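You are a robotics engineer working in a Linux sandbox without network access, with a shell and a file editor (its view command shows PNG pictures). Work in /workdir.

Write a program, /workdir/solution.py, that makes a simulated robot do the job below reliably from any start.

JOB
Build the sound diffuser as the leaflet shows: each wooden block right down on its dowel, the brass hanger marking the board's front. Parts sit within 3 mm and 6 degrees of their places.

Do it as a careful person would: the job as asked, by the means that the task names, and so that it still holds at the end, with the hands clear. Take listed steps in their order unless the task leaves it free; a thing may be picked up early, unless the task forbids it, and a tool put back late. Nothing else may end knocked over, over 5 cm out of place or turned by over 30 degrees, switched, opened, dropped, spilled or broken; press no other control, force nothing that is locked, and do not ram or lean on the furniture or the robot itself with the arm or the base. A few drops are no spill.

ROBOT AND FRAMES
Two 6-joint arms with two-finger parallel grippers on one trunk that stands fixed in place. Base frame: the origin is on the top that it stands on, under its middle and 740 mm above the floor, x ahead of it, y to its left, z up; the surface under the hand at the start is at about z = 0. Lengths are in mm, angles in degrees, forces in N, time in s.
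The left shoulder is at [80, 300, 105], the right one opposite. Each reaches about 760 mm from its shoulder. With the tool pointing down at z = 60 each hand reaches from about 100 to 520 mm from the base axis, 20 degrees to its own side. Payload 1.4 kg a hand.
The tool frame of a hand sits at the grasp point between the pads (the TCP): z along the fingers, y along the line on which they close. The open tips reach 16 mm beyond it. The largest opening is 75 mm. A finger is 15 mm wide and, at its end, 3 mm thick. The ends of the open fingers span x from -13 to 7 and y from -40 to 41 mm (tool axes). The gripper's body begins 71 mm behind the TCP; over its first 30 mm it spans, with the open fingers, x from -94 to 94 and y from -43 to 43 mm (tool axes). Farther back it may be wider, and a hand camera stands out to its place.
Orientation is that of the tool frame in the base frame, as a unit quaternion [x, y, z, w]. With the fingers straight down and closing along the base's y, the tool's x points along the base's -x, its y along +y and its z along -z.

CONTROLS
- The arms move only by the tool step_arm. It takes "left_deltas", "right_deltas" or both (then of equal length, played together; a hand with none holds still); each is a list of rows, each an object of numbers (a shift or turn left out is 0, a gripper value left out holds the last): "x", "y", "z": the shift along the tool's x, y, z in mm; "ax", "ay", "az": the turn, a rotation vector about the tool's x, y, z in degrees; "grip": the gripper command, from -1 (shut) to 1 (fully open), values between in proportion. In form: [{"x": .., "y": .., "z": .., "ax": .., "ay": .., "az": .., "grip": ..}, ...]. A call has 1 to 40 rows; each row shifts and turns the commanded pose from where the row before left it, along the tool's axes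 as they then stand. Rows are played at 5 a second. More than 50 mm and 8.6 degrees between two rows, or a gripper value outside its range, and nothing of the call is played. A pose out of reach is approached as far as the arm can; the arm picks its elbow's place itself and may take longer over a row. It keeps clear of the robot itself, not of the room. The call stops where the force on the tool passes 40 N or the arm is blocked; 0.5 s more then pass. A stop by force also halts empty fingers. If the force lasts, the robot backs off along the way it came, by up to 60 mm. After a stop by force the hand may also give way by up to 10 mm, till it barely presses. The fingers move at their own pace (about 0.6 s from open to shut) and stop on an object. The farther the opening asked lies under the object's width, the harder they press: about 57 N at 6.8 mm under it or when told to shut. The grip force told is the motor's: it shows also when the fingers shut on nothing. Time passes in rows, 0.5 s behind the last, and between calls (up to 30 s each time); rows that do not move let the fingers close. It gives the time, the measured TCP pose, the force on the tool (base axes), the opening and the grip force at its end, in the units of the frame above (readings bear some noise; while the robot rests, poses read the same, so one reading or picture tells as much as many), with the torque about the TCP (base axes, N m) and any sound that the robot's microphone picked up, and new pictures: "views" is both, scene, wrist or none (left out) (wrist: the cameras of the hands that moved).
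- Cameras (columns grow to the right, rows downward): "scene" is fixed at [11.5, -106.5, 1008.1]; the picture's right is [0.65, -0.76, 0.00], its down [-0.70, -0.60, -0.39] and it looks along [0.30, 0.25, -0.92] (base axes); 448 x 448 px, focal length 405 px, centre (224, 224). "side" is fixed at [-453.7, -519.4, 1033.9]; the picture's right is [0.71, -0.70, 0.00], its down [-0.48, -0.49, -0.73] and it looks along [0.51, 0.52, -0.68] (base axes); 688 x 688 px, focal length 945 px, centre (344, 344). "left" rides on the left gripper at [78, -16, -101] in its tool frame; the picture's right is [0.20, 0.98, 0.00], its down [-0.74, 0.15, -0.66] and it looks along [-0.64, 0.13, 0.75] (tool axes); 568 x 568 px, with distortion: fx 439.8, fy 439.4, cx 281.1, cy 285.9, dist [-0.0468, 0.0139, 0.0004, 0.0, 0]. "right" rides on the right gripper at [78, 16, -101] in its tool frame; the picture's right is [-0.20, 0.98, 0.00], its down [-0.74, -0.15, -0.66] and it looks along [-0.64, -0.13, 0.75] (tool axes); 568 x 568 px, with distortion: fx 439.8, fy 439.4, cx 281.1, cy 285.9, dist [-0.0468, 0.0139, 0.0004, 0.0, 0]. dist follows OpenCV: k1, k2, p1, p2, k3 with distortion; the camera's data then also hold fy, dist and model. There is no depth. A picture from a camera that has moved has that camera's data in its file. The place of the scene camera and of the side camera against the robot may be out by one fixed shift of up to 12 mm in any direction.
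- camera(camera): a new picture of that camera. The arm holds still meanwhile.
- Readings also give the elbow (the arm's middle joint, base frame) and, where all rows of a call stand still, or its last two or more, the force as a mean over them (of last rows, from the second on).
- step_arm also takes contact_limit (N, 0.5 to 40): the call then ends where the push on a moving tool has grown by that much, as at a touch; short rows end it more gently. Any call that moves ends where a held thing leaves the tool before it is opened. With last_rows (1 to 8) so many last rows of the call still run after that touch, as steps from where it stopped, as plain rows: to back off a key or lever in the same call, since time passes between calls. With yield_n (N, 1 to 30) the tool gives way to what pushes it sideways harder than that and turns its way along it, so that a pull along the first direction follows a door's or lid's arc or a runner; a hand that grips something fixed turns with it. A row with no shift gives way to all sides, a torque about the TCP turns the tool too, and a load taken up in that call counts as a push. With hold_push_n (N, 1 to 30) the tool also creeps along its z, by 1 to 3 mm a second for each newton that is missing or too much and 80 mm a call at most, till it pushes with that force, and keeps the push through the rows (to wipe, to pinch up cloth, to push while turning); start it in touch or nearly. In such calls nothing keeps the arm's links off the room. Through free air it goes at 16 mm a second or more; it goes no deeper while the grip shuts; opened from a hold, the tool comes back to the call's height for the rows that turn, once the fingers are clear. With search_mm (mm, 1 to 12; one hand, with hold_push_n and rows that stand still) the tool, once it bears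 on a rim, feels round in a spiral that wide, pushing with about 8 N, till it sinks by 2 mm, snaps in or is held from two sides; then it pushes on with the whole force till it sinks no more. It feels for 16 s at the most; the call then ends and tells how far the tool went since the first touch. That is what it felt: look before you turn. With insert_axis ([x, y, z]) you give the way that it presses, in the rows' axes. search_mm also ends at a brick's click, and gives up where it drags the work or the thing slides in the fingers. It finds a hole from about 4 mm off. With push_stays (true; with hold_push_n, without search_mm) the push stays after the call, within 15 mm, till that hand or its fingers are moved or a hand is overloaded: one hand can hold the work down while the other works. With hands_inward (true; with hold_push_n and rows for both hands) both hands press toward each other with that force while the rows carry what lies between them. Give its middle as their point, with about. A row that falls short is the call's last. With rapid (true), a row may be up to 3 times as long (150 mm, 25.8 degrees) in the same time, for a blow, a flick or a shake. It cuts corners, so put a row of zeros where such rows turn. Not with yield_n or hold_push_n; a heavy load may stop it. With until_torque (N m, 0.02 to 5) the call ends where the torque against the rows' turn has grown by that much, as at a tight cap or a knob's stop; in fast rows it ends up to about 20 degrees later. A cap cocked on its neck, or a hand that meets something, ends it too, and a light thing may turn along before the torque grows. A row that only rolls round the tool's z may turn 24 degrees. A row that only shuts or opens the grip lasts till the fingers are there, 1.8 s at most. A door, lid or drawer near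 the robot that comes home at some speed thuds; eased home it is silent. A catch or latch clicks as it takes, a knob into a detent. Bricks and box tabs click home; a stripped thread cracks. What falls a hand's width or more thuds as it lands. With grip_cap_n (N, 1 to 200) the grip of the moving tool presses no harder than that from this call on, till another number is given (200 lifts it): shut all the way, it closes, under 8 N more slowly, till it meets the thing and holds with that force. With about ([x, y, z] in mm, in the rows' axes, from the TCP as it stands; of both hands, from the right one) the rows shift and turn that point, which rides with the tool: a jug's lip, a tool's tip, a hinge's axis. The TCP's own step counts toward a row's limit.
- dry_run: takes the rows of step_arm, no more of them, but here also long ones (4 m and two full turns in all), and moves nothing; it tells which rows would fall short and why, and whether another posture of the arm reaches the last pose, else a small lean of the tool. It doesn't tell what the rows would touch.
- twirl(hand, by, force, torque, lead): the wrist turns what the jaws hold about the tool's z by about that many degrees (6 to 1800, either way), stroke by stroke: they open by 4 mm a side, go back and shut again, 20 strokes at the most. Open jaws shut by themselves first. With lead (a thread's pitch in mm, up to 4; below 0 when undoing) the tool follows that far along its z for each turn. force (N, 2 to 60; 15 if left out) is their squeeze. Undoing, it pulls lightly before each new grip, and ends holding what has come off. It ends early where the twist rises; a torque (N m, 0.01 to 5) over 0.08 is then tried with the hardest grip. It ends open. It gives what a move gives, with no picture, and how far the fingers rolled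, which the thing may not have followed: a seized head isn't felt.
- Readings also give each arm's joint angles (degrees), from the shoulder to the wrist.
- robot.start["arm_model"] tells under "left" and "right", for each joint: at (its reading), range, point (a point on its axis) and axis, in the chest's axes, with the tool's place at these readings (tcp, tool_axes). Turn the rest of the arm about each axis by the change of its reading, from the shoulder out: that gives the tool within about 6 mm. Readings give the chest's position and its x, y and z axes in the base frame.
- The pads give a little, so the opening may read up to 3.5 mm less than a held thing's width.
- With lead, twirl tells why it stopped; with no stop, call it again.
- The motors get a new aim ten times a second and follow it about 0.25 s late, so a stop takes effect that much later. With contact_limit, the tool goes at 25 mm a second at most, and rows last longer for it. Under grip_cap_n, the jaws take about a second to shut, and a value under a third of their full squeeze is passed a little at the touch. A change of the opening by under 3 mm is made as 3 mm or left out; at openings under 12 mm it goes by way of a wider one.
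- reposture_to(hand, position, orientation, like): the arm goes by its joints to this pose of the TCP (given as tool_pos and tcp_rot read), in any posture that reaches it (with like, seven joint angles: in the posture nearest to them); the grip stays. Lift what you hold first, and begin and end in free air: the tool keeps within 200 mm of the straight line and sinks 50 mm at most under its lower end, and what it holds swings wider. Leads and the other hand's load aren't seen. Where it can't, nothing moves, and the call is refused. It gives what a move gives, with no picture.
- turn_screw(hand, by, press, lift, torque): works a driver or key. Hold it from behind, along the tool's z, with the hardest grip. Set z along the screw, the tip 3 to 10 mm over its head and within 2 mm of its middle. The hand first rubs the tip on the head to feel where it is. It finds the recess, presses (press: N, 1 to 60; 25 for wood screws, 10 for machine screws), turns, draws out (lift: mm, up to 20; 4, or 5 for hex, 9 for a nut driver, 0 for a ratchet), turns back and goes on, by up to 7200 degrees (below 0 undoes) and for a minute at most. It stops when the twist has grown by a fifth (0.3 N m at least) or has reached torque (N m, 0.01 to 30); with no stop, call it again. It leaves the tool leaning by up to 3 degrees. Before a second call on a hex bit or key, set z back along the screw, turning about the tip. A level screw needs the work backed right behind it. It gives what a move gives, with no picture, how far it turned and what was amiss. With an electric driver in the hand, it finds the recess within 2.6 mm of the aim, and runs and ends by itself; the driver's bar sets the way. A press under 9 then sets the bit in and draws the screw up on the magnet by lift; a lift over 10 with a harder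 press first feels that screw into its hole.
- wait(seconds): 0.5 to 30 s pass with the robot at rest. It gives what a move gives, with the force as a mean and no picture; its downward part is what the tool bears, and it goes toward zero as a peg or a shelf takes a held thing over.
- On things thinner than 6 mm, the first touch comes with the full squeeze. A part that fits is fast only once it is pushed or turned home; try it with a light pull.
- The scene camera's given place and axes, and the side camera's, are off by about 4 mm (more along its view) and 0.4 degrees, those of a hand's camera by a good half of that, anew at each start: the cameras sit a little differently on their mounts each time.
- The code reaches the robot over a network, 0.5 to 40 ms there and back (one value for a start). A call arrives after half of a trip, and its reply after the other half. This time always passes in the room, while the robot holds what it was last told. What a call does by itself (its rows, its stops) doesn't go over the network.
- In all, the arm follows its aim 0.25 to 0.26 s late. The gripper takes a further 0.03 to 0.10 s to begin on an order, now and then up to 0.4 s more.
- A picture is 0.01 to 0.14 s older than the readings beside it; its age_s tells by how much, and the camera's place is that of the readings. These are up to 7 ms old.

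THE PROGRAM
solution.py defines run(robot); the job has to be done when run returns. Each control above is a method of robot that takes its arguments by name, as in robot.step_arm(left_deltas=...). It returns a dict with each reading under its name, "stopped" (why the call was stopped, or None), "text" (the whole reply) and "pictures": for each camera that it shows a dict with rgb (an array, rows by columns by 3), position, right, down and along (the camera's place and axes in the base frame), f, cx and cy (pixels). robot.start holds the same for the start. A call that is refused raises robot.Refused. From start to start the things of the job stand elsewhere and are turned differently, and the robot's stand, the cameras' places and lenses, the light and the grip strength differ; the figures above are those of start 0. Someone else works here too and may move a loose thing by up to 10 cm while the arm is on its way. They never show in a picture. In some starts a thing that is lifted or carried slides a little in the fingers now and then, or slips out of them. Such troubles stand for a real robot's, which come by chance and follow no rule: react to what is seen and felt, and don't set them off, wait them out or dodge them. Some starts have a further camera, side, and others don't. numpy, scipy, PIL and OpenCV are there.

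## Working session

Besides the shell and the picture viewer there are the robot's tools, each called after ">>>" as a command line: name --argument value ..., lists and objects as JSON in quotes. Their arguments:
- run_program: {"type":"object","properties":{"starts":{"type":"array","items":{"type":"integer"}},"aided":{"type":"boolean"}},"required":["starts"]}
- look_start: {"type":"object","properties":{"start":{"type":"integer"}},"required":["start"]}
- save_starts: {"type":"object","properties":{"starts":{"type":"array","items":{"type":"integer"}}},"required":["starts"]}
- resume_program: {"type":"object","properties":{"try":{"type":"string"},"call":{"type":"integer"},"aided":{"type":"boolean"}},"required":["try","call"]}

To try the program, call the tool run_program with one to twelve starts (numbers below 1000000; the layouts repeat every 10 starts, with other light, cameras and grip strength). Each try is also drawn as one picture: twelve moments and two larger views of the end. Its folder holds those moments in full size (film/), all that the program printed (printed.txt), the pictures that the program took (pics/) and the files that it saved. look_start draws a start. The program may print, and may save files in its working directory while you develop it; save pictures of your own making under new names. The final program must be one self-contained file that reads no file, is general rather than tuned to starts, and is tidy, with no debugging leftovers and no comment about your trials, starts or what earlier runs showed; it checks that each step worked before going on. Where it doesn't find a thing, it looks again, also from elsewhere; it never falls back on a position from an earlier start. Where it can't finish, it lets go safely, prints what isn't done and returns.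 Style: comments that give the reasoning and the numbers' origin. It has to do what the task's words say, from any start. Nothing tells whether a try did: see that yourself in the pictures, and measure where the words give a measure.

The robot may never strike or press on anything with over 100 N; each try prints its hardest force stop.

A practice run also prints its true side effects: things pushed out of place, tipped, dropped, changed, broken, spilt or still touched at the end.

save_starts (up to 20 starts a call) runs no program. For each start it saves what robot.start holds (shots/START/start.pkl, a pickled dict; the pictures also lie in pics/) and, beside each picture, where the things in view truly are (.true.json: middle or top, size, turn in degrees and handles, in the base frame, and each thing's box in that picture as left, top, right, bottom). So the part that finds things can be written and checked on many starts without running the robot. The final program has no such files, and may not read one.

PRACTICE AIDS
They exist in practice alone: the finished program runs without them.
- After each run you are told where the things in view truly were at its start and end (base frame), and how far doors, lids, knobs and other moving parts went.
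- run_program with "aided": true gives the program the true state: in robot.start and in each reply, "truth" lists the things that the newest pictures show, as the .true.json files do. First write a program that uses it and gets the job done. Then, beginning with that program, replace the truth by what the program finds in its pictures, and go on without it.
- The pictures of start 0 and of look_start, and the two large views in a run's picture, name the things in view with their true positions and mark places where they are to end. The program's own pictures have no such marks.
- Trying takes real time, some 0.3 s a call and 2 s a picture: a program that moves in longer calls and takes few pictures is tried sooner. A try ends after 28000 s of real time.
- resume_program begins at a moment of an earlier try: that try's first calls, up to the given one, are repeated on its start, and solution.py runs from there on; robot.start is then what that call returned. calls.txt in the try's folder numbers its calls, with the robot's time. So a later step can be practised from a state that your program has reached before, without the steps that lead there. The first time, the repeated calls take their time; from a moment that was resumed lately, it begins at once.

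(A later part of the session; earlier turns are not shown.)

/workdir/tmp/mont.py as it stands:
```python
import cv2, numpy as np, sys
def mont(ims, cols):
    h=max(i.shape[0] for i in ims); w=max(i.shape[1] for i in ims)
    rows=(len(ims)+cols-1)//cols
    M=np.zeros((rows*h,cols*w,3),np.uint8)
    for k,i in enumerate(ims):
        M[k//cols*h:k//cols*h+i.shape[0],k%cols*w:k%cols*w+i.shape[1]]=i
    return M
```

```bash
cd /workdir && ls && ls src tmp | head -120 && wc -l src/*.py && cat mk.sh && cat tmp/t45.py && cat tmp/lib.py
```

```text
mk.sh
pics
runs
shots
solution.py
src
start0
tmp
src:
a_geom.py
b_shapes.py
c_view.py
d_find.py
e_chain.py
f_arm.py
g_bench.py
h_plan.py
i_job.py

tmp:
__pycache__
a.png
a_geom.py
base.py
base2.py
dev.py
drop.py
drop1.py
fit0.py
fit_003_start8.pkl
fit_003b.pkl
gr.py
holes0.pkl
holes1.pkl
kin.py
lib.py
m1.py
m2.py
m3.py
m4.py
m5.py
mock
mock.py
mont.py
o0
o0.pkl
o0.txt
o1
o1.pkl
o1.txt
o2
probe.py
probe_X.pkl
probe_data.pkl
rect.py
replay.py
scene_a.png
scene_poses.pkl
side_a.png
side_b.png
snap.py
snaps
src_008plus
src_009
src_011
t1.py
t10.py
t11.py
t12.py
t13.py
t14.py
t15.py
t16.py
t17.py
t18.py
t19.py
t2.py
t20.py
t21.py
t22.py
t23.py
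t24.py
t25.py
t26.py
t27.py
t28.py
t29.py
t3.py
t30.py
t31.py
t32.py
t33.py
t34.py
t35.py
t36.py
t37.py
t38.py
t39.py
t4.py
t40.py
t41.py
t42.py
t43.py
t44.py
t45.py
t46.py
t47.py
t5.py
t6.py
t7.py
t8.py
t9.py
trk.py
   149 src/a_geom.py
   237 src/b_shapes.py
   246 src/c_view.py
   213 src/d_find.py
    61 src/e_chain.py
   250 src/f_arm.py
   307 src/g_bench.py
   330 src/h_plan.py
   278 src/i_job.py
  2071 total
#!/bin/sh
cd /workdir; cat src/[a-z]_*.py > solution.py; for f in "$@"; do cat tmp/$f.py >> solution.py; done; python3 -c "import ast;ast.parse(open('solution.py').read())"
from lib import *
for run in('011_start2','011_start3','011_start6'):
    S=states(run,'plan')[-1];b,_,_=restore(S);P=Planner(b);t=time.time()
    try:
        m=P.next_move(b.unfinished()[0]);print(run,m.source.block.colour,m.arm.side,m.width,P.leeway,(m.source.frame@m.grasp)[:3,2:].T,m.source.ease,m.target.frame[:3,2:].T,time.time()-t)
    except Trouble as e: print(run,e,time.time()-t)
import glob,pickle,json,time,sys
sys.path.insert(0,'/workdir/tmp')
exec(compile('\n'.join(open(f).read() for f in sorted(glob.glob('/workdir/src/[a-z]_*.py'))),'src','exec'))
from mont import mont
np.set_printoptions(precision=2,suppress=True,linewidth=200)
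def draw(view,S,z=2):
    im=cv2.resize((255*(view.rgb[...,::-1].clip(0,255)/255)**.7).astype(np.uint8),None,fx=z,fy=z,interpolation=cv2.INTER_CUBIC)
    for c in cv2.findContours(cv2.resize(view.clear,None,fx=z,fy=z,interpolation=0),cv2.RETR_LIST,cv2.CHAIN_APPROX_SIMPLE)[0]: cv2.polylines(im,[c],True,(255,128,0),1)
    for s in (S if isinstance(S,list) else [S]):
      for u,g in zip(s.pixels,s.agree):
        cv2.circle(im,tuple((((u+.5)*z-.5)*16).round().astype(int)),int(11*z),(0,255,0) if g>.4 else (0,0,255) if g<.1 else (0,255,255),-1,cv2.LINE_AA,4)
    return im
def truth_bodies(th):
    b=[t for t in th if 'board' in t['name']][0];R=about_z(b['yaw']+90)
    out=[Board(pose(R,np.array(b['centre'])*[1,1,0]+R@[11,0,0]))]
    out[0].plan=TRUEPLAN
    for t in th:
        if 'block' in t['name']:
            c=t['name'].split()[0];out.append(Block(c,pose(about_z(t['yaw']),[*t['centre'][:2],t['centre'][2] if t['foot_top_z'][0]>1 else HEIGHT[c]/2])))
    return out
TRUEPLAN={(r,c):dict(K='black',R='red',B='blue',W='white')[ch] for r,row in enumerate(['KRBW','WB.K','RKWB','.WBR']) for c,ch in enumerate(row) if ch!='.'}
def load_pic(f):
    j=json.load(open(f[:-3]+'json'));j['rgb']=cv2.imread(f)[...,::-1].copy();return j
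_starts={}
def snaps(pat='*'):
    return [S for f in sorted(glob.glob(f'/workdir/tmp/snaps/{pat}.pkl')) for S in pickle.load(open(f,'rb'))]
def start_of(run):
    if run not in _starts:
        _starts.clear();_starts[run]=pickle.load(open(run+'/log.pkl','rb'))[0][2]
    return _starts[run]
def states(pat,kind=None):
    out=[]
    for d in sorted(glob.glob(f'/workdir/runs/{pat}')):
        fs={}
        calls=[k for k,(n,_,_) in enumerate(pickle.load(open(d+'/log.pkl','rb'))) if n=='camera']
        q=sorted([f for f in glob.glob(d+'/pics/*.png') if '/000_' not in f],key=lambda f:int(f.split('/')[-1].split('_')[0]))
        fs=dict(zip(calls,q))
        for S in pickle.load(open(d+'/states.pkl','rb')):
            S['run']=d;S['n']+=S['kind']=='look';S['file']=fs.get(S['n'])
            if kind in (None,S['kind']): out.append(S)
    return out
def restore(S):
    class R:
        start=start_of(S['run'])
        def dry_run(s,**k): return dict(text='every row is in reach')
        def camera(s,camera): return {'pictures':{camera:load_pic(S['file'])}}
    b=Bench(R());arm=b.arms[S['side']=='right']
    b.board=Board(S['board']);b.board.plan=S['plan'];b.leaflet=S['leaflet'] is not None and Leaflet(S['leaflet']) or None;b.board_found=S.get('found',True)
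    for c,p,cell,q in S['blocks']:
        k=Block(c,p);b.blocks.append(k)
        if cell: k.cell,k.base,k.quarter=cell,b.board,q
    anchor=b.board if S['anchor']=='board' else None if S['anchor'] is None else b.blocks[S['anchor']]
    if 'arms' in S:
        for a,d in zip(b.arms,S['arms']):
            for k,v in d.items(): setattr(a,k,v)
            if a.load: a.load=Block(a.load,a.pose@a.grasp)
        b.place_fixtures()
    else:
        for k,v in S['arm'].items(): setattr(arm,k,v)
        if S['load'] is not None: arm.load=b.blocks.pop(S['load'])
    return b,arm,anchor
def deg(t): return t*[1,1,1,57.3,57.3,57.3]
def tag(S): return S['run'].split('/')[-1]+'#%d'%S['n']
```

```bash
cd /workdir && cat src/a_geom.py src/b_shapes.py
```

```text
"""Builds the sound diffuser: every block on its dowel, as the leaflet shows.

The blocks stand 1.4 mm apart on the board, while the arms' readings are out by
millimetres and degrees.  So everything is measured by fitting the edges of known
shapes to pictures:

  1. The fixed camera finds the board, the blocks and the leaflet, whose plan is read.
  2. Each hand looks at the board; that calibrates the arm against it.
  3. The blocks go on in the leaflet's order.  Each is looked at, gripped by its top,
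     measured in the fingers, lowered over its dowel, pressed home and checked.

Lengths are in mm.  The "world" is the base frame as the fixed camera sees it.
"""
import copy
import itertools
from collections import namedtuple

import cv2
import numpy as np
from scipy import linalg, ndimage
from scipy.spatial.transform import Rotation

# The kit, measured in close pictures.  The leaflet's steps go from the shortest block
# to the tallest, so the top 21 mm of a block stand free for the fingers.
HEIGHT = {"white": 26.0, "red": 47.0, "blue": 68.0, "black": 89.0}
SIDE = 35.0                 # width of every block
EASED = 1.2                 # radius of a block's edges
PITCH = 36.4                # from dowel to dowel
BOARD_OUTER, BOARD_INNER = 81.9, 73.1       # half widths, outside and inside the rim
BOARD_FOOT, FLOOR, RIM, DOWEL_TOP = 3.5, 18.2, 23.5, 31.3       # heights over the table
DOWEL_RADIUS, DOWEL_TIP_RADIUS = 4.0, 3.0
HANGER_END, HANGER_HALF, HANGER_Z = 104.0, 13.1, 7.9
CELLS = list(itertools.product(range(4), repeat=2))     # (row from the back, column from the left)

# The leaflet, measured from two cameras.  It leans back; its "from above" panel is a
# scale drawing of the board, 76 mm up the sheet and 86 mm from the sheet's right edge.
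LEAFLET_LEAN = 60.0
PANEL_HALF, PANEL_UP = 45.8, 75.8
SHEET = ((-76.0, -86.0, -40.0), (231.0, 337.0, 0.0))    # corners, from the panel's middle


class Trouble(Exception):
    """A step did not work; the caller looks again and tries anew."""


# --------------------------------------------------------------------------------------
# Poses
# --------------------------------------------------------------------------------------
def turn(vector):
    """Rotation matrix of a rotation vector in radians."""
    return cv2.Rodrigues(np.array(vector, float))[0]


def turn_vector(matrix):
    return Rotation.from_matrix(matrix).as_rotvec()


def about_x(degrees):
    return turn([np.radians(degrees), 0, 0])


def about_y(degrees):
    return turn([0, np.radians(degrees), 0])


def about_z(degrees):
    return turn([0, 0, np.radians(degrees)])


def pose(rotation=np.eye(3), position=(0, 0, 0)):
    frame = np.eye(4)
    frame[:3, :3], frame[:3, 3] = rotation, position
    return frame


def squared_up(matrix):
    """The rotation nearest to a matrix whose entries were rounded."""
    left, _, right = np.linalg.svd(matrix)
    return left @ right


def inverse(frame):
    return pose(frame[:3, :3].T, -frame[:3, :3].T @ frame[:3, 3])


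def apply(frame, points):
    return np.asarray(points, float) @ frame[:3, :3].T + frame[:3, 3]


def shifted(frame, shift):
    return pose(frame[:3, :3], frame[:3, 3] + shift)


def raised(frame, height):
    return shifted(frame, (0, 0, height))


def nudged(frame, twist):
    """The frame shifted by twist[:3] and turned about its origin by twist[3:]."""
    return pose(turn(twist[3:]) @ frame[:3, :3], frame[:3, 3] + twist[:3])


def twist_between(goal, frame):
    """The twist that nudges frame onto goal."""
    return np.r_[goal[:3, 3] - frame[:3, 3], turn_vector(goal[:3, :3] @ frame[:3, :3].T)]


def spread(shift, degrees, axes=np.eye(3)):
    """The doubt of a pose, as the root of its twist's covariance.

    shift and degrees are standard deviations: one value, or one for each of the axes.
    """
    return linalg.block_diag(axes * shift, axes * np.radians(degrees))


def blend(start, end, share):
    return nudged(start, share * twist_between(end, start))


def quarters(frame):
    """The frame turned about its own z by each quarter turn."""
    return [frame @ pose(about_z(90 * k)) for k in range(4)]


def within(frame, other, shift, degrees):
    miss = twist_between(frame, other)
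    return length(miss[:3]) < shift and length(miss[3:]) < np.radians(degrees)


def yaw_of(frame):
    return np.degrees(np.arctan2(frame[1, 0], frame[0, 0]))


def length(vectors):
    return np.linalg.norm(vectors, axis=-1)


def unit(vectors):
    return vectors / (length(vectors)[..., None] + 1e-12)


def grid(*axes):
    """All combinations of the given coordinates, one point a row."""
    return np.stack(np.meshgrid(*axes, indexing="ij"), -1).reshape(-1, len(axes)).astype(float)


UP = np.array([0.0, 0.0, 1.0])
FIXED = spread(1e-3, 1e-3)      # the doubt of something that a fit may not move


# --------------------------------------------------------------------------------------
# Shapes.  A body has a pose, boxes (low and high corner) that hide and obstruct, and
# edges: rows of point, direction and kind (a step in colour, or a drawn line).
# --------------------------------------------------------------------------------------
STEP, LINE = 0, 1
SAMPLE_GAP = 4.0            # between the points on an edge


def segment(start, end, kind=STEP):
    """Points along an edge, leaving out 2 mm at each end, where other edges disturb."""
    start, end = np.asarray(start, float), np.asarray(end, float)
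    span, direction = length(end - start) - 4, unit(end - start)
    count = max(1, round(span / SAMPLE_GAP))
    along = 2 + (np.arange(count) + 0.5) * span / count
    return np.c_[start + along[:, None] * direction, np.tile(direction, (count, 1)),
                 np.full(count, kind)]


def box_edges(low, high, eye, radius=0.0):
    """The edges of a box that face the eye, where they appear if eased by radius."""
    corners, edges = np.array([low, high], float), []
    for k, (a, b) in itertools.product(range(3), itertools.product((0, 1), repeat=2)):
        i, j = (k + 1) % 3, (k + 2) % 3
        start, outward = corners[0].copy(), np.zeros(3)
        start[i], start[j] = corners[a, i], corners[b, j]
        outward[i], outward[j] = 2 * a - 1, 2 * b - 1
        end = start.copy()
        end[k] = corners[1, k]
        faces_seen = np.sum(outward * (eye - start) > 0)
        if faces_seen == 0:
            continue
        crest = unit(outward)
        if faces_seen == 1:     # an outline lies where the sight line grazes the rounding
            crest = unit(np.cross(end - start, eye - start))
            crest *= np.sign(crest @ outward)
        inset = radius * (crest - outward)
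        edges.append(segment(start + inset, end + inset))
    return edges


def cell_middle(cell, z=0.0):
    return np.array([(1.5 - cell[0]) * PITCH, (1.5 - cell[1]) * PITCH, z])


class Body:
    base = None             # the body that this one rides on, if any
    doubt = FIXED           # how far a fit may move it
    colour = None           # set where it is that of a block

    def __init__(self, frame, boxes=()):
        self.pose, self.boxes = frame, [np.array(box, float) for box in boxes]

    def corners(self):
        return apply(self.pose, np.vstack([grid(*box.T) for box in self.boxes]))

    def top(self):
        return self.corners()[:, 2].max()

    def bottom(self):
        return self.corners()[:, 2].min()

    def hides(self, eye, points, inset):
        """Which points lie behind this body, shrunk by inset, as seen from the eye."""
        local = inverse(self.pose)
        eye = apply(local, eye)
        rays = apply(local, points) - eye + 1e-9
        hidden = np.zeros(len(points), bool)
        for low, high in self.boxes:
            first, second = (low + inset - eye) / rays, (high - inset - eye) / rays
            enter, leave = np.minimum(first, second).max(1), np.maximum(first, second).min(1)
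            hidden |= (enter < leave) & (leave > 0) & (enter < 1 - 1.5 / length(rays))
        return hidden

    def distance(self, points):
        """From each point to the body; below zero inside it."""
        local, nearest = apply(inverse(self.pose), points), np.inf
        for low, high in self.boxes:
            beyond = np.maximum(low - local, local - high)
            gap = length(np.maximum(beyond, 0)) + np.minimum(beyond.max(-1), 0)
            nearest = np.minimum(nearest, gap)
        return nearest


class Post(Body):
    """A round part of the robot that stands on the table."""

    def __init__(self, place, radius, height):
        self.radius, self.height = radius, height
        super().__init__(pose(position=(*place, 0)))

    def distance(self, points):
        local = points - self.pose[:3, 3]
        return np.maximum(length(local[..., :2]) - self.radius, local[..., 2] - self.height)


class Plate(Body):
    """The plate under an arm's foot."""
    colour = "black"

    def __init__(self, place):
        super().__init__(pose(position=(*place, 0)), [((-36, -104, 0), (36, 104, 20))])


class Block(Body):
    """Its frame is at its middle, with z along it and the hole at the low end."""

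    def __init__(self, colour, frame):
        self.colour, self.height = colour, HEIGHT[colour]
        self.half = np.array([SIDE, SIDE, self.height]) / 2
        self.cell = self.quarter = None     # where it sits on the board, and how it is turned
        self.hole_known = False             # till an end is seen, the hole may be at either
        super().__init__(frame, [(-self.half, self.half)])

    def edges(self, eye):
        return np.vstack(box_edges(-self.half, self.half, eye, EASED))

    def inside(self):
        """Points that any picture shows in the block's colour, in its own frame."""
        return grid(*[(-0.7 * half, 0, 0.7 * half) for half in self.half])

    def on_table(self):
        """Whether it rests flat on the table: four corners are down."""
        return np.sort(self.corners()[:, 2])[3] < 3

    def upright(self):
        return self.on_table() and self.pose[2, 2] > 0.9

    def levelled(self):
        """The block as it comes to rest when it is let go on its lowest edge."""
        axis, corner = abs(self.pose[2, :3]).argmax(), min(self.corners(), key=lambda at: at[2])
        fall = turn(np.cross(self.pose[:3, axis] * np.sign(self.pose[2, axis]), UP))
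        middle = corner + fall @ (self.pose[:3, 3] - corner)
        return Block(self.colour, pose(fall @ self.pose[:3, :3], (*middle[:2], self.half[axis])))

    def ends(self):
        """The middle and the outward normal of its top and of its foot."""
        normals = [self.pose[:3, 2], -self.pose[:3, 2]]
        return [(self.pose[:3, 3] + normal * self.height / 2, normal) for normal in normals]

    def skin(self):
        """Points on its sides, in its own frame, for collision checks."""
        points = grid(*[np.linspace(-half, half, 2 + int(half / 6)) for half in self.half])
        return points[abs(points[:, :2]).max(1) == SIDE / 2]


class Board(Body):
    """Its frame is on the table under its middle, with x away from the hanger."""

    def __init__(self, frame):
        self.plan = {}      # cell: colour; cells without a dowel are left out
        out, inner = BOARD_OUTER, BOARD_INNER
        super().__init__(frame, [
            ((-out, -out, BOARD_FOOT), (out, out, FLOOR)),
            ((-out, -out, FLOOR), (-inner, out, RIM)), ((inner, -out, FLOOR), (out, out, RIM)),
            ((-out, -out, FLOOR), (out, -inner, RIM)), ((-out, inner, FLOOR), (out, out, RIM))])

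    def seat(self, cell):
        """The pose of the block that sits right down in this cell."""
        return self.pose @ pose(position=cell_middle(cell, FLOOR + HEIGHT[self.plan[cell]] / 2))

    def edges(self, eye):
        out, inner = BOARD_OUTER, BOARD_INNER
        edges = box_edges((-out, -out, BOARD_FOOT), (out, out, RIM), eye)
        for at, z, kind in ((-inner, RIM, STEP), (inner, RIM, STEP), (-PITCH, FLOOR, LINE),
                            (0, FLOOR, LINE), (PITCH, FLOOR, LINE)):
            edges += [segment((at, -inner, z), (at, inner, z), kind),
                      segment((-inner, at, z), (inner, at, z), kind)]
        hanger = [(-out, -HANGER_HALF, HANGER_Z), (-HANGER_END, -HANGER_HALF, HANGER_Z),
                  (-HANGER_END, HANGER_HALF, HANGER_Z), (-out, HANGER_HALF, HANGER_Z)]
        edges += [segment(*pair) for pair in zip(hanger, hanger[1:])]
        for cell in self.plan:
            foot, top = cell_middle(cell, FLOOR), cell_middle(cell, DOWEL_TOP)
            away = unit((foot - eye) * (1, 1, 0))
            across = np.array([-away[1], away[0], 0])
            for flank in (-DOWEL_RADIUS * across, DOWEL_RADIUS * across):
                edges.append(segment(foot + flank, top + flank - (0, 0, 1.5)))
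            edges.append(np.r_[top + DOWEL_TIP_RADIUS * away, across, STEP][None])
        return np.vstack(edges)


class Leaflet(Body):
    """Its frame is at the middle of the plan, with x up the sheet and z out of it."""
    SCALE = PANEL_HALF / BOARD_OUTER

    def __init__(self, frame):
        super().__init__(frame, [SHEET])

    def edges(self, eye):
        edges = []
        for at, half in [(at * PITCH * self.SCALE, BOARD_INNER * self.SCALE) for at in (-1, 0, 1)] \
                + [(-PANEL_HALF, PANEL_HALF), (PANEL_HALF, PANEL_HALF)]:
            edges += [segment((at, -half, 0), (at, half, 0)), segment((-half, at, 0), (half, at, 0))]
        return np.vstack(edges)


class Fingers(Body):
    """The fingers' outline in the tool frame, fitted to both hand cameras' pictures."""
    # (x, distance out from the pad, z)
    PAD_EDGE = ((4.0, 0, 15.5), (-5.0, 0, 15.2), (-17.3, 0, 1.2), (-35.0, 0, -25.1))
    BACK_EDGE = ((6.9, 2.0, 15.1), (7.9, 6.4, -14.0), (9.3, 15.5, -39.9))
    # Sections from the tip to the carriage: z, least x, most x, thickness.
    SECTIONS = ((15.5, -5, 6.5, 3), (1, -17.5, 7.5, 4.5), (-14, -28, 8, 7), (-28, -40, 9, 13),
                (-40, -52, 10, 21), (-48, -66, 11, 36), (-55, -94, 12, 46))

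    def __init__(self, opening):
        self.opening = opening
        super().__init__(np.eye(4))

    def both(self, points):
        points = np.array(points, float) + (0, self.opening / 2, 0)
        return points * (1, -1, 1), points

    def edges(self, eye):
        return np.vstack([segment(*pair) for chain in (self.PAD_EDGE, self.BACK_EDGE)
                          for points in self.both(chain) for pair in zip(points, points[1:])])

    def hulls(self):
        """Convex pieces that cover what the hand's own camera sees of the hand."""
        rings = [grid((low, high), (0, thick), (z,)) for z, low, high, thick in self.SECTIONS]
        pieces = [piece for pair in zip(rings, rings[1:-1])
                  for piece in self.both(np.vstack(pair))]
        rail = grid((-70, 14), (-90, 90), (-67, -75))
        return pieces + [rail, *self.both(grid((-30, 14), (0, 46), (-48, -70)))]

    def skin(self):
        """Points on the sides and the underside of the hand, for collision checks."""
        sections, rings = np.array(self.SECTIONS, float), []
        for z in np.linspace(15.5, -55, 17):
            low, high, thick = (np.interp(-z, -sections[:, 0], sections[:, k]) for k in (1, 2, 3))
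            rings.append(grid(np.linspace(low, high, 2 + int((high - low) / 9)), (0, thick), (z,)))
        rail = grid(np.linspace(-94, 14, 10), np.linspace(-65, 65, 11), (-58,))
        top = grid((-94, -40, 14), (-65, 0, 65), (-100,))
        camera = grid(np.linspace(30, 98, 5), np.linspace(-36, 36, 5), (-82, -125))
        wrist = grid((-40, 0, 40), (-40, 0, 40), (-125, -150, -175, -200))
        return np.vstack([*self.both(np.vstack(rings)), rail, top, camera, wrist])
```

```bash
cd /workdir && cat src/c_view.py src/d_find.py
```

```text
# --------------------------------------------------------------------------------------
# Pictures, and fitting shapes to them
# --------------------------------------------------------------------------------------
# Means and spreads of (log R/G, log B/G, log G), less those of the table.  Measured so,
# colours hardly depend on the light or the camera.
COLOURS = {
    "table": ((0.0, 0.0, 0.0), (0.025, 0.035, 0.28)),
    "shade": ((0.02, -0.07, -0.52), (0.025, 0.04, 0.2)),
    "wood": ((0.27, -0.39, -0.05), (0.05, 0.1, 0.35)),
    "brass": ((0.32, -0.95, -0.1), (0.05, 0.2, 0.3)),
    "white": ((0.06, -0.08, 0.45), (0.028, 0.05, 0.28)),
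    "red": ((0.8, -0.21, -0.5), (0.15, 0.12, 0.4)),
    "blue": ((-0.35, 0.42, -0.4), (0.13, 0.14, 0.45)),
    "black": ((0.075, -0.04, -0.85), (0.028, 0.05, 0.25)),
}
WORK_AREA = ((20, -320), (600, 420))        # corners of the table within the arms' reach
LEAFLET_AREA = ((420, -350), (700, 350))    # behind the parts


def stress_hue(change):
    """Doubles the part of a colour change that a shadow's edge would not show."""
    return 2 * change - change.mean(-1, keepdims=True)


def grain_of(tangents):
    """What a view's grain reads on clear edges that run this way."""
    dx, dy = unit(tangents).astype(np.float32).T
    return np.c_[dy * dy - dx * dx, -2 * dx * dy]


class Samples:
    """Points on model edges that a view should show, and how well it does."""

    def __init__(self, bodies, owners, points, kinds, pixels, tangents):
        self.bodies, self.owners, self.points, self.kinds = bodies, owners, points, kinds
        self.pixels, self.tangents = pixels, tangents
        self.normals = unit(tangents)[:, ::-1] * (-1, 1)
        self.agree = np.zeros(len(points))      # 0 to 1 for each point, set by a fit
        self.covariance = None

    def support(self, *bodies):
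        """How many points of these bodies are in sight, and the share that is borne out."""
        agree = self.agree[np.array([body in bodies for body in self.bodies])[self.owners]]
        return len(agree), agree.sum() / max(10, len(agree))


class View:
    """A picture without its lens distortion, and the pose of its camera."""

    def __init__(self, picture):
        self.focal = np.array([picture["f"], picture.get("fy", picture["f"])], float)
        self.centre = np.array([picture["cx"], picture["cy"]], float)
        axes = np.array([picture["right"], picture["down"], picture["along"]], float)
        self.pose = pose(squared_up(axes.T), picture["position"])
        rgb = np.ascontiguousarray(picture["rgb"])
        if picture.get("dist") is not None:
            matrix = np.vstack([np.c_[np.diag(self.focal), self.centre], (0, 0, 1)])
            maps = cv2.initUndistortRectifyMap(matrix, np.array(picture["dist"], float), None,
                                               matrix, rgb.shape[1::-1], cv2.CV_32FC1)
            rgb = cv2.remap(rgb, *maps, cv2.INTER_CUBIC, borderMode=cv2.BORDER_REPLICATE)
        self.rgb = rgb.astype(np.float32)
        self.clear = np.pad(np.ones(np.subtract(rgb.shape[:2], 10), np.uint8), 5)

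        # The grain holds each pixel's edge direction as a doubled angle.  Its length
        # saturates at a change of 3 % a pixel, so faint edges count like strong ones.
        logs = stress_hue(np.log(cv2.GaussianBlur(self.rgb, (0, 0), 0.9) + 15))
        dx, dy = (cv2.Sobel(logs, cv2.CV_32F, *order) / 8 for order in ((1, 0), (0, 1)))
        xx, yy, xy = (dx * dx).mean(2), (dy * dy).mean(2), (dx * dy).mean(2)
        self.grain = np.dstack([xx - yy, 2 * xy]) / (xx + yy + 0.03 ** 2)[..., None]

    def reduced(self, factor):
        """The same view with fewer pixels, for searches in coarse steps."""
        rgb = cv2.resize(self.rgb, None, fx=1 / factor, fy=1 / factor, interpolation=cv2.INTER_AREA)
        (f, fy), (cx, cy) = self.focal / factor, (self.centre + 0.5) / factor - 0.5
        right, down, along, position = self.pose[:3].T
        view = View(dict(rgb=rgb, f=f, fy=fy, cx=cx, cy=cy, position=position,
                         right=right, down=down, along=along))
        view.clear *= cv2.resize(self.clear, rgb.shape[1::-1], interpolation=cv2.INTER_NEAREST)
        return view

    @property
    def eye(self):
        return self.pose[:3, 3]

    def project(self, points, camera=None):
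        local = apply(inverse(self.pose if camera is None else camera), points)
        return local[..., :2] / np.maximum(local[..., 2:], 1) * self.focal + self.centre

    def ray(self, pixel):
        return self.pose[:3, :3] @ np.append((pixel - self.centre) / self.focal, 1)

    def cover(self, image, points, value, camera=None):
        """Paints the outline of a convex set of points into an image."""
        corners = self.project(points, camera).clip(-5000, 5000).round().astype(np.int32)
        cv2.fillConvexPoly(image, cv2.convexHull(corners), value)

    def mask(self, hulls, camera=None):
        """Leaves out what these convex sets of points hide, and two pixels more."""
        for hull in hulls:
            self.cover(self.clear, hull, 0, camera)
        self.clear = cv2.erode(self.clear, np.ones((5, 5), np.uint8))

    @staticmethod
    def pick(image, pixels):
        """The image at the nearest pixels; its border stands for all beyond it."""
        columns = np.rint(pixels[..., 0]).clip(0, image.shape[1] - 1).astype(int)
        return image[np.rint(pixels[..., 1]).clip(0, image.shape[0] - 1).astype(int), columns]

    def tones(self):
        logs = np.log(cv2.GaussianBlur(self.rgb, (0, 0), 0.8) + 5)
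        return np.dstack([logs[..., 0] - logs[..., 1], logs[..., 2] - logs[..., 1], logs[..., 1]])

    def colour_shares(self, known=()):
        """For each name in COLOURS, an image of how likely each pixel is of that kind."""
        tones, bare = self.tones(), self.clear.copy()
        for body in known:
            if body.boxes:
                self.cover(bare, body.corners(), 0)
        pixels = self.project(grid(np.arange(100, 480, 5), np.arange(-230, 300, 5), (0,)))
        seen = self.pick(tones, pixels)[self.pick(bare, pixels) > 0]
        # Blue things aside, the table is the commonest surface less red than the wooden ones.
        seen = seen[seen[:, 0] > -0.15]
        near = seen[abs(seen[:, 0] - np.percentile(seen[:, 0], 25)) < 0.06] if len(seen) else 0
        tones = tones - np.median(np.atleast_2d(near), axis=0)
        # An overexposed pixel is brighter than it reads, and its hue is less sure.
        clipped = self.rgb.max(2, keepdims=True) > 245
        tones, blur = tones + clipped * (0, 0, 0.3), 1 + clipped * (1.5, 1.5, 0)
        odds = {name: (1 + (((tones - mean) / width / blur) ** 2).sum(2) / 6) ** -4.5 / np.prod(width)
                for name, (mean, width) in COLOURS.items()}
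        total = sum(odds.values()) + 1.0        # the 1 stands for any other colour
        return {name: (odd / total * self.clear).astype(np.float32) for name, odd in odds.items()}

    def samples(self, bodies, screens=()):
        """The edge points of the bodies that neither they nor the screens hide."""
        rows = [body.edges(apply(inverse(body.pose), self.eye)) for body in bodies]
        points = np.vstack([apply(body.pose, row[:, :3]) for body, row in zip(bodies, rows)])
        along = np.vstack([row[:, 3:6] @ body.pose[:3, :3].T for body, row in zip(bodies, rows)])
        owners = np.concatenate([np.full(len(row), k) for k, row in enumerate(rows)])
        seen = np.flatnonzero(self.pick(self.clear, self.project(points)))
        for k, body in enumerate([*bodies, *screens]):
            # A block's shadow of sight is taken a little wide, so that its own outline
            # is not mistaken for an edge behind it.
            inset = np.where(owners[seen] == k, 1.0, -0.3 if isinstance(body, Block) else 0.3)
            seen = seen[~body.hides(self.eye, points[seen], inset[:, None])]
        points, half = points[seen], along[seen] * SAMPLE_GAP / 2
        return Samples(bodies, owners[seen], points, np.vstack(rows)[seen, 6], self.project(points),
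                       self.project(points + half) - self.project(points - half))

    def nearest_edges(self, samples, reach):
        """Along each sample's normal: the offset of the likeliest edge, and its clearness."""
        offsets = np.arange(-reach - 3, reach + 3.1, 0.5)
        across = offsets[None, :, None, None] * samples.normals[:, None, None]
        along = np.linspace(-0.6, 0.6, 5)[None, None, :, None] * samples.tangents[:, None, None]
        pixels = (samples.pixels[:, None, None] + across + along).astype(np.float32)
        strips = cv2.remap(self.rgb, pixels.reshape(len(pixels), -1, 2), None, cv2.INTER_LINEAR,
                           borderMode=cv2.BORDER_REPLICATE)
        profile = strips.reshape(*pixels.shape[:3], 3).mean(2)

        def filtered(width, order):
            return ndimage.gaussian_filter1d(profile, width, 1, order, mode="nearest")

        level = filtered(8, 0) + 15
        step = np.sqrt((stress_hue(2 * filtered(1.6, 1) / level) ** 2).mean(2))
        line = (8 * filtered(2.0, 2) / level).mean(2).clip(0)
        strength = np.where(samples.kinds[:, None] == LINE, line, step)
        before, here, after = strength[:, 5:-7], strength[:, 6:-6], strength[:, 7:-5]
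        offsets, peak = offsets[6:-6], (here > before) & (here >= after)
        merit = peak * here / (here + 0.06) * np.exp(-0.5 * (offsets / (0.6 * reach)) ** 2)
        best = np.arange(len(merit)), merit.argmax(1)
        before, here, after = before[best], here[best], after[best]
        vertex = 0.5 * (before - after) / np.minimum(before - 2 * here + after, -1e-9)
        clearness = peak[best] * here ** 2 / (here ** 2 + 0.03 ** 2)
        return offsets[best[1]] + 0.5 * vertex.clip(-0.5, 0.5), clearness

    def best_shift(self, samples, reach):
        """The shift in pixels that lays most samples on edges of their direction."""
        grain = cv2.GaussianBlur(self.grain * self.clear[..., None], (0, 0), 1.5)
        grain = np.pad(grain, ((reach, reach), (reach, reach), (0, 0)))
        size = 2 * reach + 1
        score = np.zeros((size, size), np.float32)
        for (x, y), wanted in zip(np.rint(samples.pixels).astype(int), grain_of(samples.tangents)):
            score += grain[y:y + size, x:x + size] @ wanted
        row, column = np.unravel_index(score.argmax(), score.shape)
        return score.max(), np.array([column - reach, row - reach], float)

    def edge_scores(self, body, frames, screens):
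        """For each of many poses near a body's own, how well its edges lie on the picture's."""
        samples = self.samples([body], screens)
        local = apply(inverse(body.pose), samples.points)
        points = local @ frames[:, :3, :3].transpose(0, 2, 1) + frames[:, None, :3, 3]
        grain = cv2.GaussianBlur(self.grain * self.clear[..., None], (0, 0), 1.5)
        return (self.pick(grain, self.project(points)) * grain_of(samples.tangents)).sum((1, 2))


def move_body(body, frame, others):
    """Gives a body a new pose and takes along what rides on it."""
    for rider in others:
        if rider.base is body:
            rider.pose = frame @ inverse(body.pose) @ rider.pose
    body.pose = frame


def fit(view, camera_doubt, bodies, reaches, screens=(), priors=None):
    """Moves the camera and the bodies, each within its doubt, onto the picture's edges.

    Edges are sought within reaches[0] pixels, then reaches[1], and so on.  The doubts are
    about the priors (camera first), or else about the poses as they are.  Neighbouring
    points err together, so each counts as if it were good to 1.5 pixels only.
    """
    movers = [view, *bodies]
    priors = [Body(frame) for frame in priors or [mover.pose for mover in movers]]
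    for prior, body in zip(priors[1:], bodies):
        prior.base = body.base
    root = linalg.block_diag(camera_doubt, *[body.doubt for body in bodies])
    for reach in reaches:
        samples = view.samples(bodies, screens)
        if len(samples.points) < 6:
            samples.covariance = root @ root.T
            return samples
        offset, clearness = view.nearest_edges(samples, reach)

        local, normals = apply(inverse(view.pose), samples.points), samples.normals * view.focal
        slope = np.c_[normals, -(normals * local[:, :2]).sum(1) / local[:, 2]] / local[:, 2:]
        slope = slope @ view.pose[:3, :3].T     # pixels along the normal per mm in the world
        columns = []
        for mover in movers:
            sign = [-1 if mover is view else mover in (body, body.base) for body in bodies]
            lever = np.cross(samples.points - mover.pose[:3, 3], slope)
            columns.append(np.c_[slope, lever] * np.array(sign)[samples.owners, None])
        jacobian = np.hstack(columns) @ root
        to_prior = np.linalg.solve(root, np.concatenate(
            [twist_between(prior.pose, mover.pose) for prior, mover in zip(priors, movers)]))

        change = np.zeros(len(root))
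        for power in (1, 1, 1, 1.5, 1.5, 1.5):      # ever less weight on wrong edges
            misfit = (offset - jacobian @ change) / max(0.6, reach / 4)
            weight = clearness / (1 + misfit ** 2) ** power / 1.5 ** 2
            normal = jacobian.T @ (jacobian * weight[:, None]) + np.eye(len(root))
            change = np.linalg.solve(normal, jacobian.T @ (weight * offset) + to_prior)
        for mover, twist in zip(movers, (root @ change).reshape(-1, 6)):
            move_body(mover, nudged(mover.pose, twist), [*bodies, *priors])
    samples.agree = clearness * np.exp(-0.5 * ((offset - jacobian @ change) / 0.8) ** 2)
    samples.covariance = root @ np.linalg.solve(normal, root.T)
    return samples


# --------------------------------------------------------------------------------------
# Finding things anywhere on the table
# --------------------------------------------------------------------------------------
RESTING = spread((4, 4, 0.3), (0.2, 0.2, 6))        # doubt of a thing just found on the table


def probes(*groups):
    """Rows of point and weight from (points, total weight) pairs."""
    return np.vstack([np.c_[points, np.full(len(points), total / len(points))]
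                      for points, total in groups])


def square_ring(half, z):
    points = grid(*[np.linspace(-half, half, 7)] * 2, (z,))
    return points[abs(points[:, :2]).max(1) == half]


def lattice(area, spacing, z):
    (x0, y0), (x1, y1) = area
    return grid(np.arange(x0, x1, spacing), np.arange(y0, y1, spacing), (z,))


def sweep(view, body, share, probe, places, rotations, blur=1.0):
    """Tries a body at all these places, in each of these rotations.

    share is an image of how well each pixel suits the body; it is summed over the probe's
    points.  Edges count within blur mm.  Yields distinct poses, the best first.
    """
    per_mm = view.focal[0] / view.eye[2]
    near = cv2.blur(share, [round(2 * abs(probe[:, :2]).max() * per_mm)] * 2)
    pixels = view.project(places)
    places = places[view.pick(near, pixels) * view.pick(view.clear, pixels) > 0.1]
    grain = cv2.GaussianBlur(view.grain * view.clear[..., None], (0, 0), max(0.6, blur * per_mm))
    tried = [np.zeros((0, 5))]
    for index, rotation in enumerate(rotations):
        pixels = view.project(places[:, None] + probe[:, :3] @ rotation.T)
        colour = view.pick(share, pixels) @ probe[:, 3]
        # Places within one 60 mm tile show the camera the same edges.
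        tiles = np.where(colour > 0.3, (places[:, :2] + 600) // 60 @ (1000, 1), 0)
        for tile in np.unique(tiles[tiles > 0]):
            group = places[tiles == tile]
            edges = body.edges((view.eye - group.mean(0)) @ rotation)[::2]
            points = group[:, None] + edges[:, :3] @ rotation.T
            pixels = view.project(points)
            wanted = grain_of(view.project(points[0] + edges[:, 3:6] @ rotation.T) - pixels[0])
            edge = (view.pick(grain, pixels) * wanted).sum(2).mean(1)
            score = np.sqrt(colour[tiles == tile]) * edge
            tried.append(np.c_[score, group, np.full(len(group), index)])
    tried = np.vstack(tried)
    while len(tried):
        _, *place, index = tried[tried[:, 0].argmax()]
        yield pose(rotations[int(index)], place)
        turned = abs(np.array(rotations)[:, :, 2] @ rotations[int(index)][:, 2]) < 0.9
        tried = tried[(length(tried[:, 1:4] - place) > 15) | turned[tried[:, 4].astype(int)]]


def find_board(view, shares, board, riders):
    """Puts the board where the picture shows a wooden rim with a brass tab at one side."""
    rim = probes((square_ring((BOARD_INNER + BOARD_OUTER) / 2, RIM), 1),
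                 (square_ring(BOARD_OUTER + 10, FLOOR), -1))
    tab = grid((-90, -95, -100), (-9, -6, 6, 9), (HANGER_Z,))
    found = sweep(view, Board(np.eye(4)), shares["wood"], rim, lattice(WORK_AREA, 4, 0),
                  [about_z(yaw) for yaw in range(-45, 45, 3)])
    before, board.doubt = board.pose, RESTING
    for rider in riders:
        rider.doubt = FIXED
    for frame in itertools.islice(found, 3):
        brass = [view.pick(shares["brass"], view.project(apply(side, tab))).mean()
                 for side in quarters(frame)]
        move_body(board, quarters(frame)[np.argmax(brass)], riders)
        count, share = fit(view, FIXED, [board, *riders], (3, 2, 2)).support(board, *riders)
        if count > 200 and share > 0.35 and max(brass) > 0.2 + sorted(brass)[2]:
            return True
    move_body(board, before, riders)
    return False


# The printed colours as (log R/G, log B/G, log G), less those of the paper round them.
PRINT = {"white": (0.05, -0.07, -0.35), "red": (0.75, -0.16, -1.36), "blue": (-0.33, 0.38, -1.03),
         "black": (0.06, -0.08, -1.5), None: (0.22, -0.39, -0.85)}


def read_leaflet(view, shares):
    """The leaflet and its plan {cell: colour}; None and {} unless every cell reads clearly.

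    The plan shows the board with its hanger at the bottom, so the sheet's "up" is the
    board's x.
    """
    tones = view.tones()
    leaflet = Leaflet(np.eye(4))
    middles = np.array([cell_middle(cell) for cell in CELLS]) * leaflet.SCALE
    patches = middles[:, None] + grid((-5, 0, 5), (-5, 0, 5), (0,))
    margin = grid((-30, 0, 30), (-PANEL_HALF - 8, PANEL_HALF + 8), (0,))
    rim = probes((square_ring(PANEL_HALF - 2.5, 0), 1.3), (square_ring(PANEL_HALF + 7, 0), -1),
                 (middles, -0.5))
    found = sweep(view, leaflet, shares["wood"], rim,
                  lattice(LEAFLET_AREA, 2, PANEL_UP * np.sin(np.radians(LEAFLET_LEAN))),
                  [about_z(yaw) @ about_y(-LEAFLET_LEAN) for yaw in range(-24, 25, 3)])
    for frame in itertools.islice(found, 6):
        leaflet.pose, leaflet.doubt = frame, spread(4, (1, 2, 4))
        _, share = fit(view, FIXED, [leaflet], (3, 2, 2)).support(leaflet)
        pixels = view.project(apply(leaflet.pose, patches))
        paper = np.median(view.pick(tones, view.project(apply(leaflet.pose, margin))), axis=0)
        cells = np.median(view.pick(tones, pixels), axis=1) - paper
        misfit = length((cells[:, None] - list(PRINT.values())) / (0.1, 0.12, 0.3))
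        if share > 0.75 and view.pick(view.clear, pixels).all() and misfit.min(1).max() < 2.5:
            colours = [list(PRINT)[k] for k in misfit.argmin(1)]
            return leaflet, {cell: colour for cell, colour in zip(CELLS, colours) if colour}
    return None, {}


def room_at(places, bodies):
    return np.min([body.distance(places) for body in bodies], axis=0)


STANDING = [about_z(yaw) for yaw in range(0, 90, 9)]
LYING = [about_z(yaw) @ about_y(90) for yaw in range(0, 180, 6)]
ANY_WAY = [about_z(yaw) @ about_y(tilt) @ about_z(roll) for tilt in range(0, 91, 15)
           for yaw in np.linspace(0, 360, 1 + int(23 * np.sin(np.radians(tilt))), endpoint=False)
           for roll in range(0, 90, 15)]


class Quest:
    """The search in one picture for blocks of a colour, other than the known bodies."""

    def __init__(self, view, colour, known):
        self.view, self.colour, self.known = view, colour, []
        self.share, self.open = view.colour_shares(known)[colour], view.clear.copy()
        for body in known:
            self.explain(body)

    def explain(self, body):
        """Where a known body or the leaflet's print shows the colour, it tells nothing."""
        self.known.append(body)
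        if isinstance(body, Leaflet) or body.colour == self.colour:
            self.view.cover(self.open, body.corners(), 0)
            self.share *= self.open

    def guesses(self, rotations):
        """Likely poses with these rotations, the best first."""
        view, model = self.view, Block(self.colour, np.eye(4))
        heights = [model.height / 2] if rotations is STANDING else \
            [SIDE / 2] if rotations is LYING else range(18, 130, 12)
        places = np.vstack([lattice(WORK_AREA, 3, z) for z in heights])
        # A block's middle shows well inside its colour.  What a hand's camera shows far
        # off and at a flat angle is mostly background.
        inner = cv2.blur(self.share, [round(25 * view.focal[0] / view.eye[2])] * 2)
        inner = view.pick(inner * view.clear, view.project(places))
        inner *= (room_at(places, self.known) > 11) & (length(places - view.eye) < view.eye[2] + 200)
        if rotations is ANY_WAY:        # it has to rest on a part of the kit
            kit = [body for body in self.known if isinstance(body, (Block, Board, Leaflet))]
            inner *= room_at(places, kit) < length(model.half)
        likeliest = np.argsort(-inner)[:min(np.sum(inner > 0.15), 10 ** 6 // len(rotations))]
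        return sweep(view, model, self.share, probes((model.inside(), 1)), places[likeliest],
                     rotations, 2.5 if rotations is ANY_WAY else 1.0)

    def evidence(self, block, doubt, reaches):
        """Fits a block; returns the share of its edges that are seen, if its colour is too."""
        view, block.doubt = self.view, doubt
        count, support = fit(view, FIXED, [block], reaches, self.known).support(block)
        inside = apply(block.pose, block.inside())
        if room_at(inside, self.known).min() < -2 or inside[:, 2].min() < 0:
            return 0
        hidden = np.any([body.hides(view.eye, inside, 0) for body in self.known], axis=0)
        pixels = view.project(inside[~hidden])
        coloured = view.pick(self.share, pixels)[view.pick(self.open, pixels) > 0] > 0.15
        return support * min(1, count / 40) * coloured.sum() / max(10, len(coloured))


def find_standing(view, colour, count, known):
    """Up to count blocks of a colour that stand on the table."""
    quest, blocks = Quest(view, colour, known), []
    for frame in itertools.islice(quest.guesses(STANDING), 40):
        block = Block(colour, frame)
        if len(blocks) < count and quest.evidence(block, RESTING, (3, 2, 2)) > 0.45:
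            blocks.append(block)
            quest.explain(block)
    return blocks


def find_anyhow(view, colour, known, seats):
    """A block of a colour in a hand's picture, however it lies; None if there is none."""
    fine, coarse = Quest(view, colour, known), Quest(view.reduced(3), colour, known)
    best, found = 0.5, None
    # A free pose can bend to suit stray edges, so it has to do better than a resting one.
    for way, count, doubt, handicap in ((None, 4, RESTING, 0), (STANDING, 6, RESTING, 0),
                                        (LYING, 6, RESTING, 0), (ANY_WAY, 30, spread(10, 10), 0.1)):
        for frame in itertools.islice(coarse.guesses(way) if way else seats, count):
            block = Block(colour, frame)
            if coarse.evidence(block, doubt, (6, 5, 4, 3, 2, 2)) > 0.25:
                score = fine.evidence(block, doubt / 2, (5, 3, 2, 2)) - handicap
                if score > best:
                    best, found = score, block
        if best > 0.75:
            break
    return found


def shows_hole(view, end, screens):
    """Whether a block's end has a hole; None if it is not seen.  end's z points out of it."""
    circle = np.array([about_z(angle)[:, 0] for angle in range(0, 360, 20)])
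    inner, outer = (apply(end, np.vstack([circle * radius for radius in radii]))
                    for radii in ((1, 2, 3), (8, 10, 12)))
    sight = view.eye - end[:3, 3]
    if unit(sight) @ end[:3, 2] < 0.35 or length(sight) > 330 \
            or not view.pick(view.clear, view.project(outer)).all() \
            or any(body.hides(view.eye, outer, -1).any() for body in screens):
        return None
    tones = view.tones()
    inner, outer = (np.median(view.pick(tones, view.project(points)), axis=0)
                    for points in (inner, outer))
    return length(inner - outer) > 0.5      # a hole reads 0.75 or more, a shadow 0.3 at most
```

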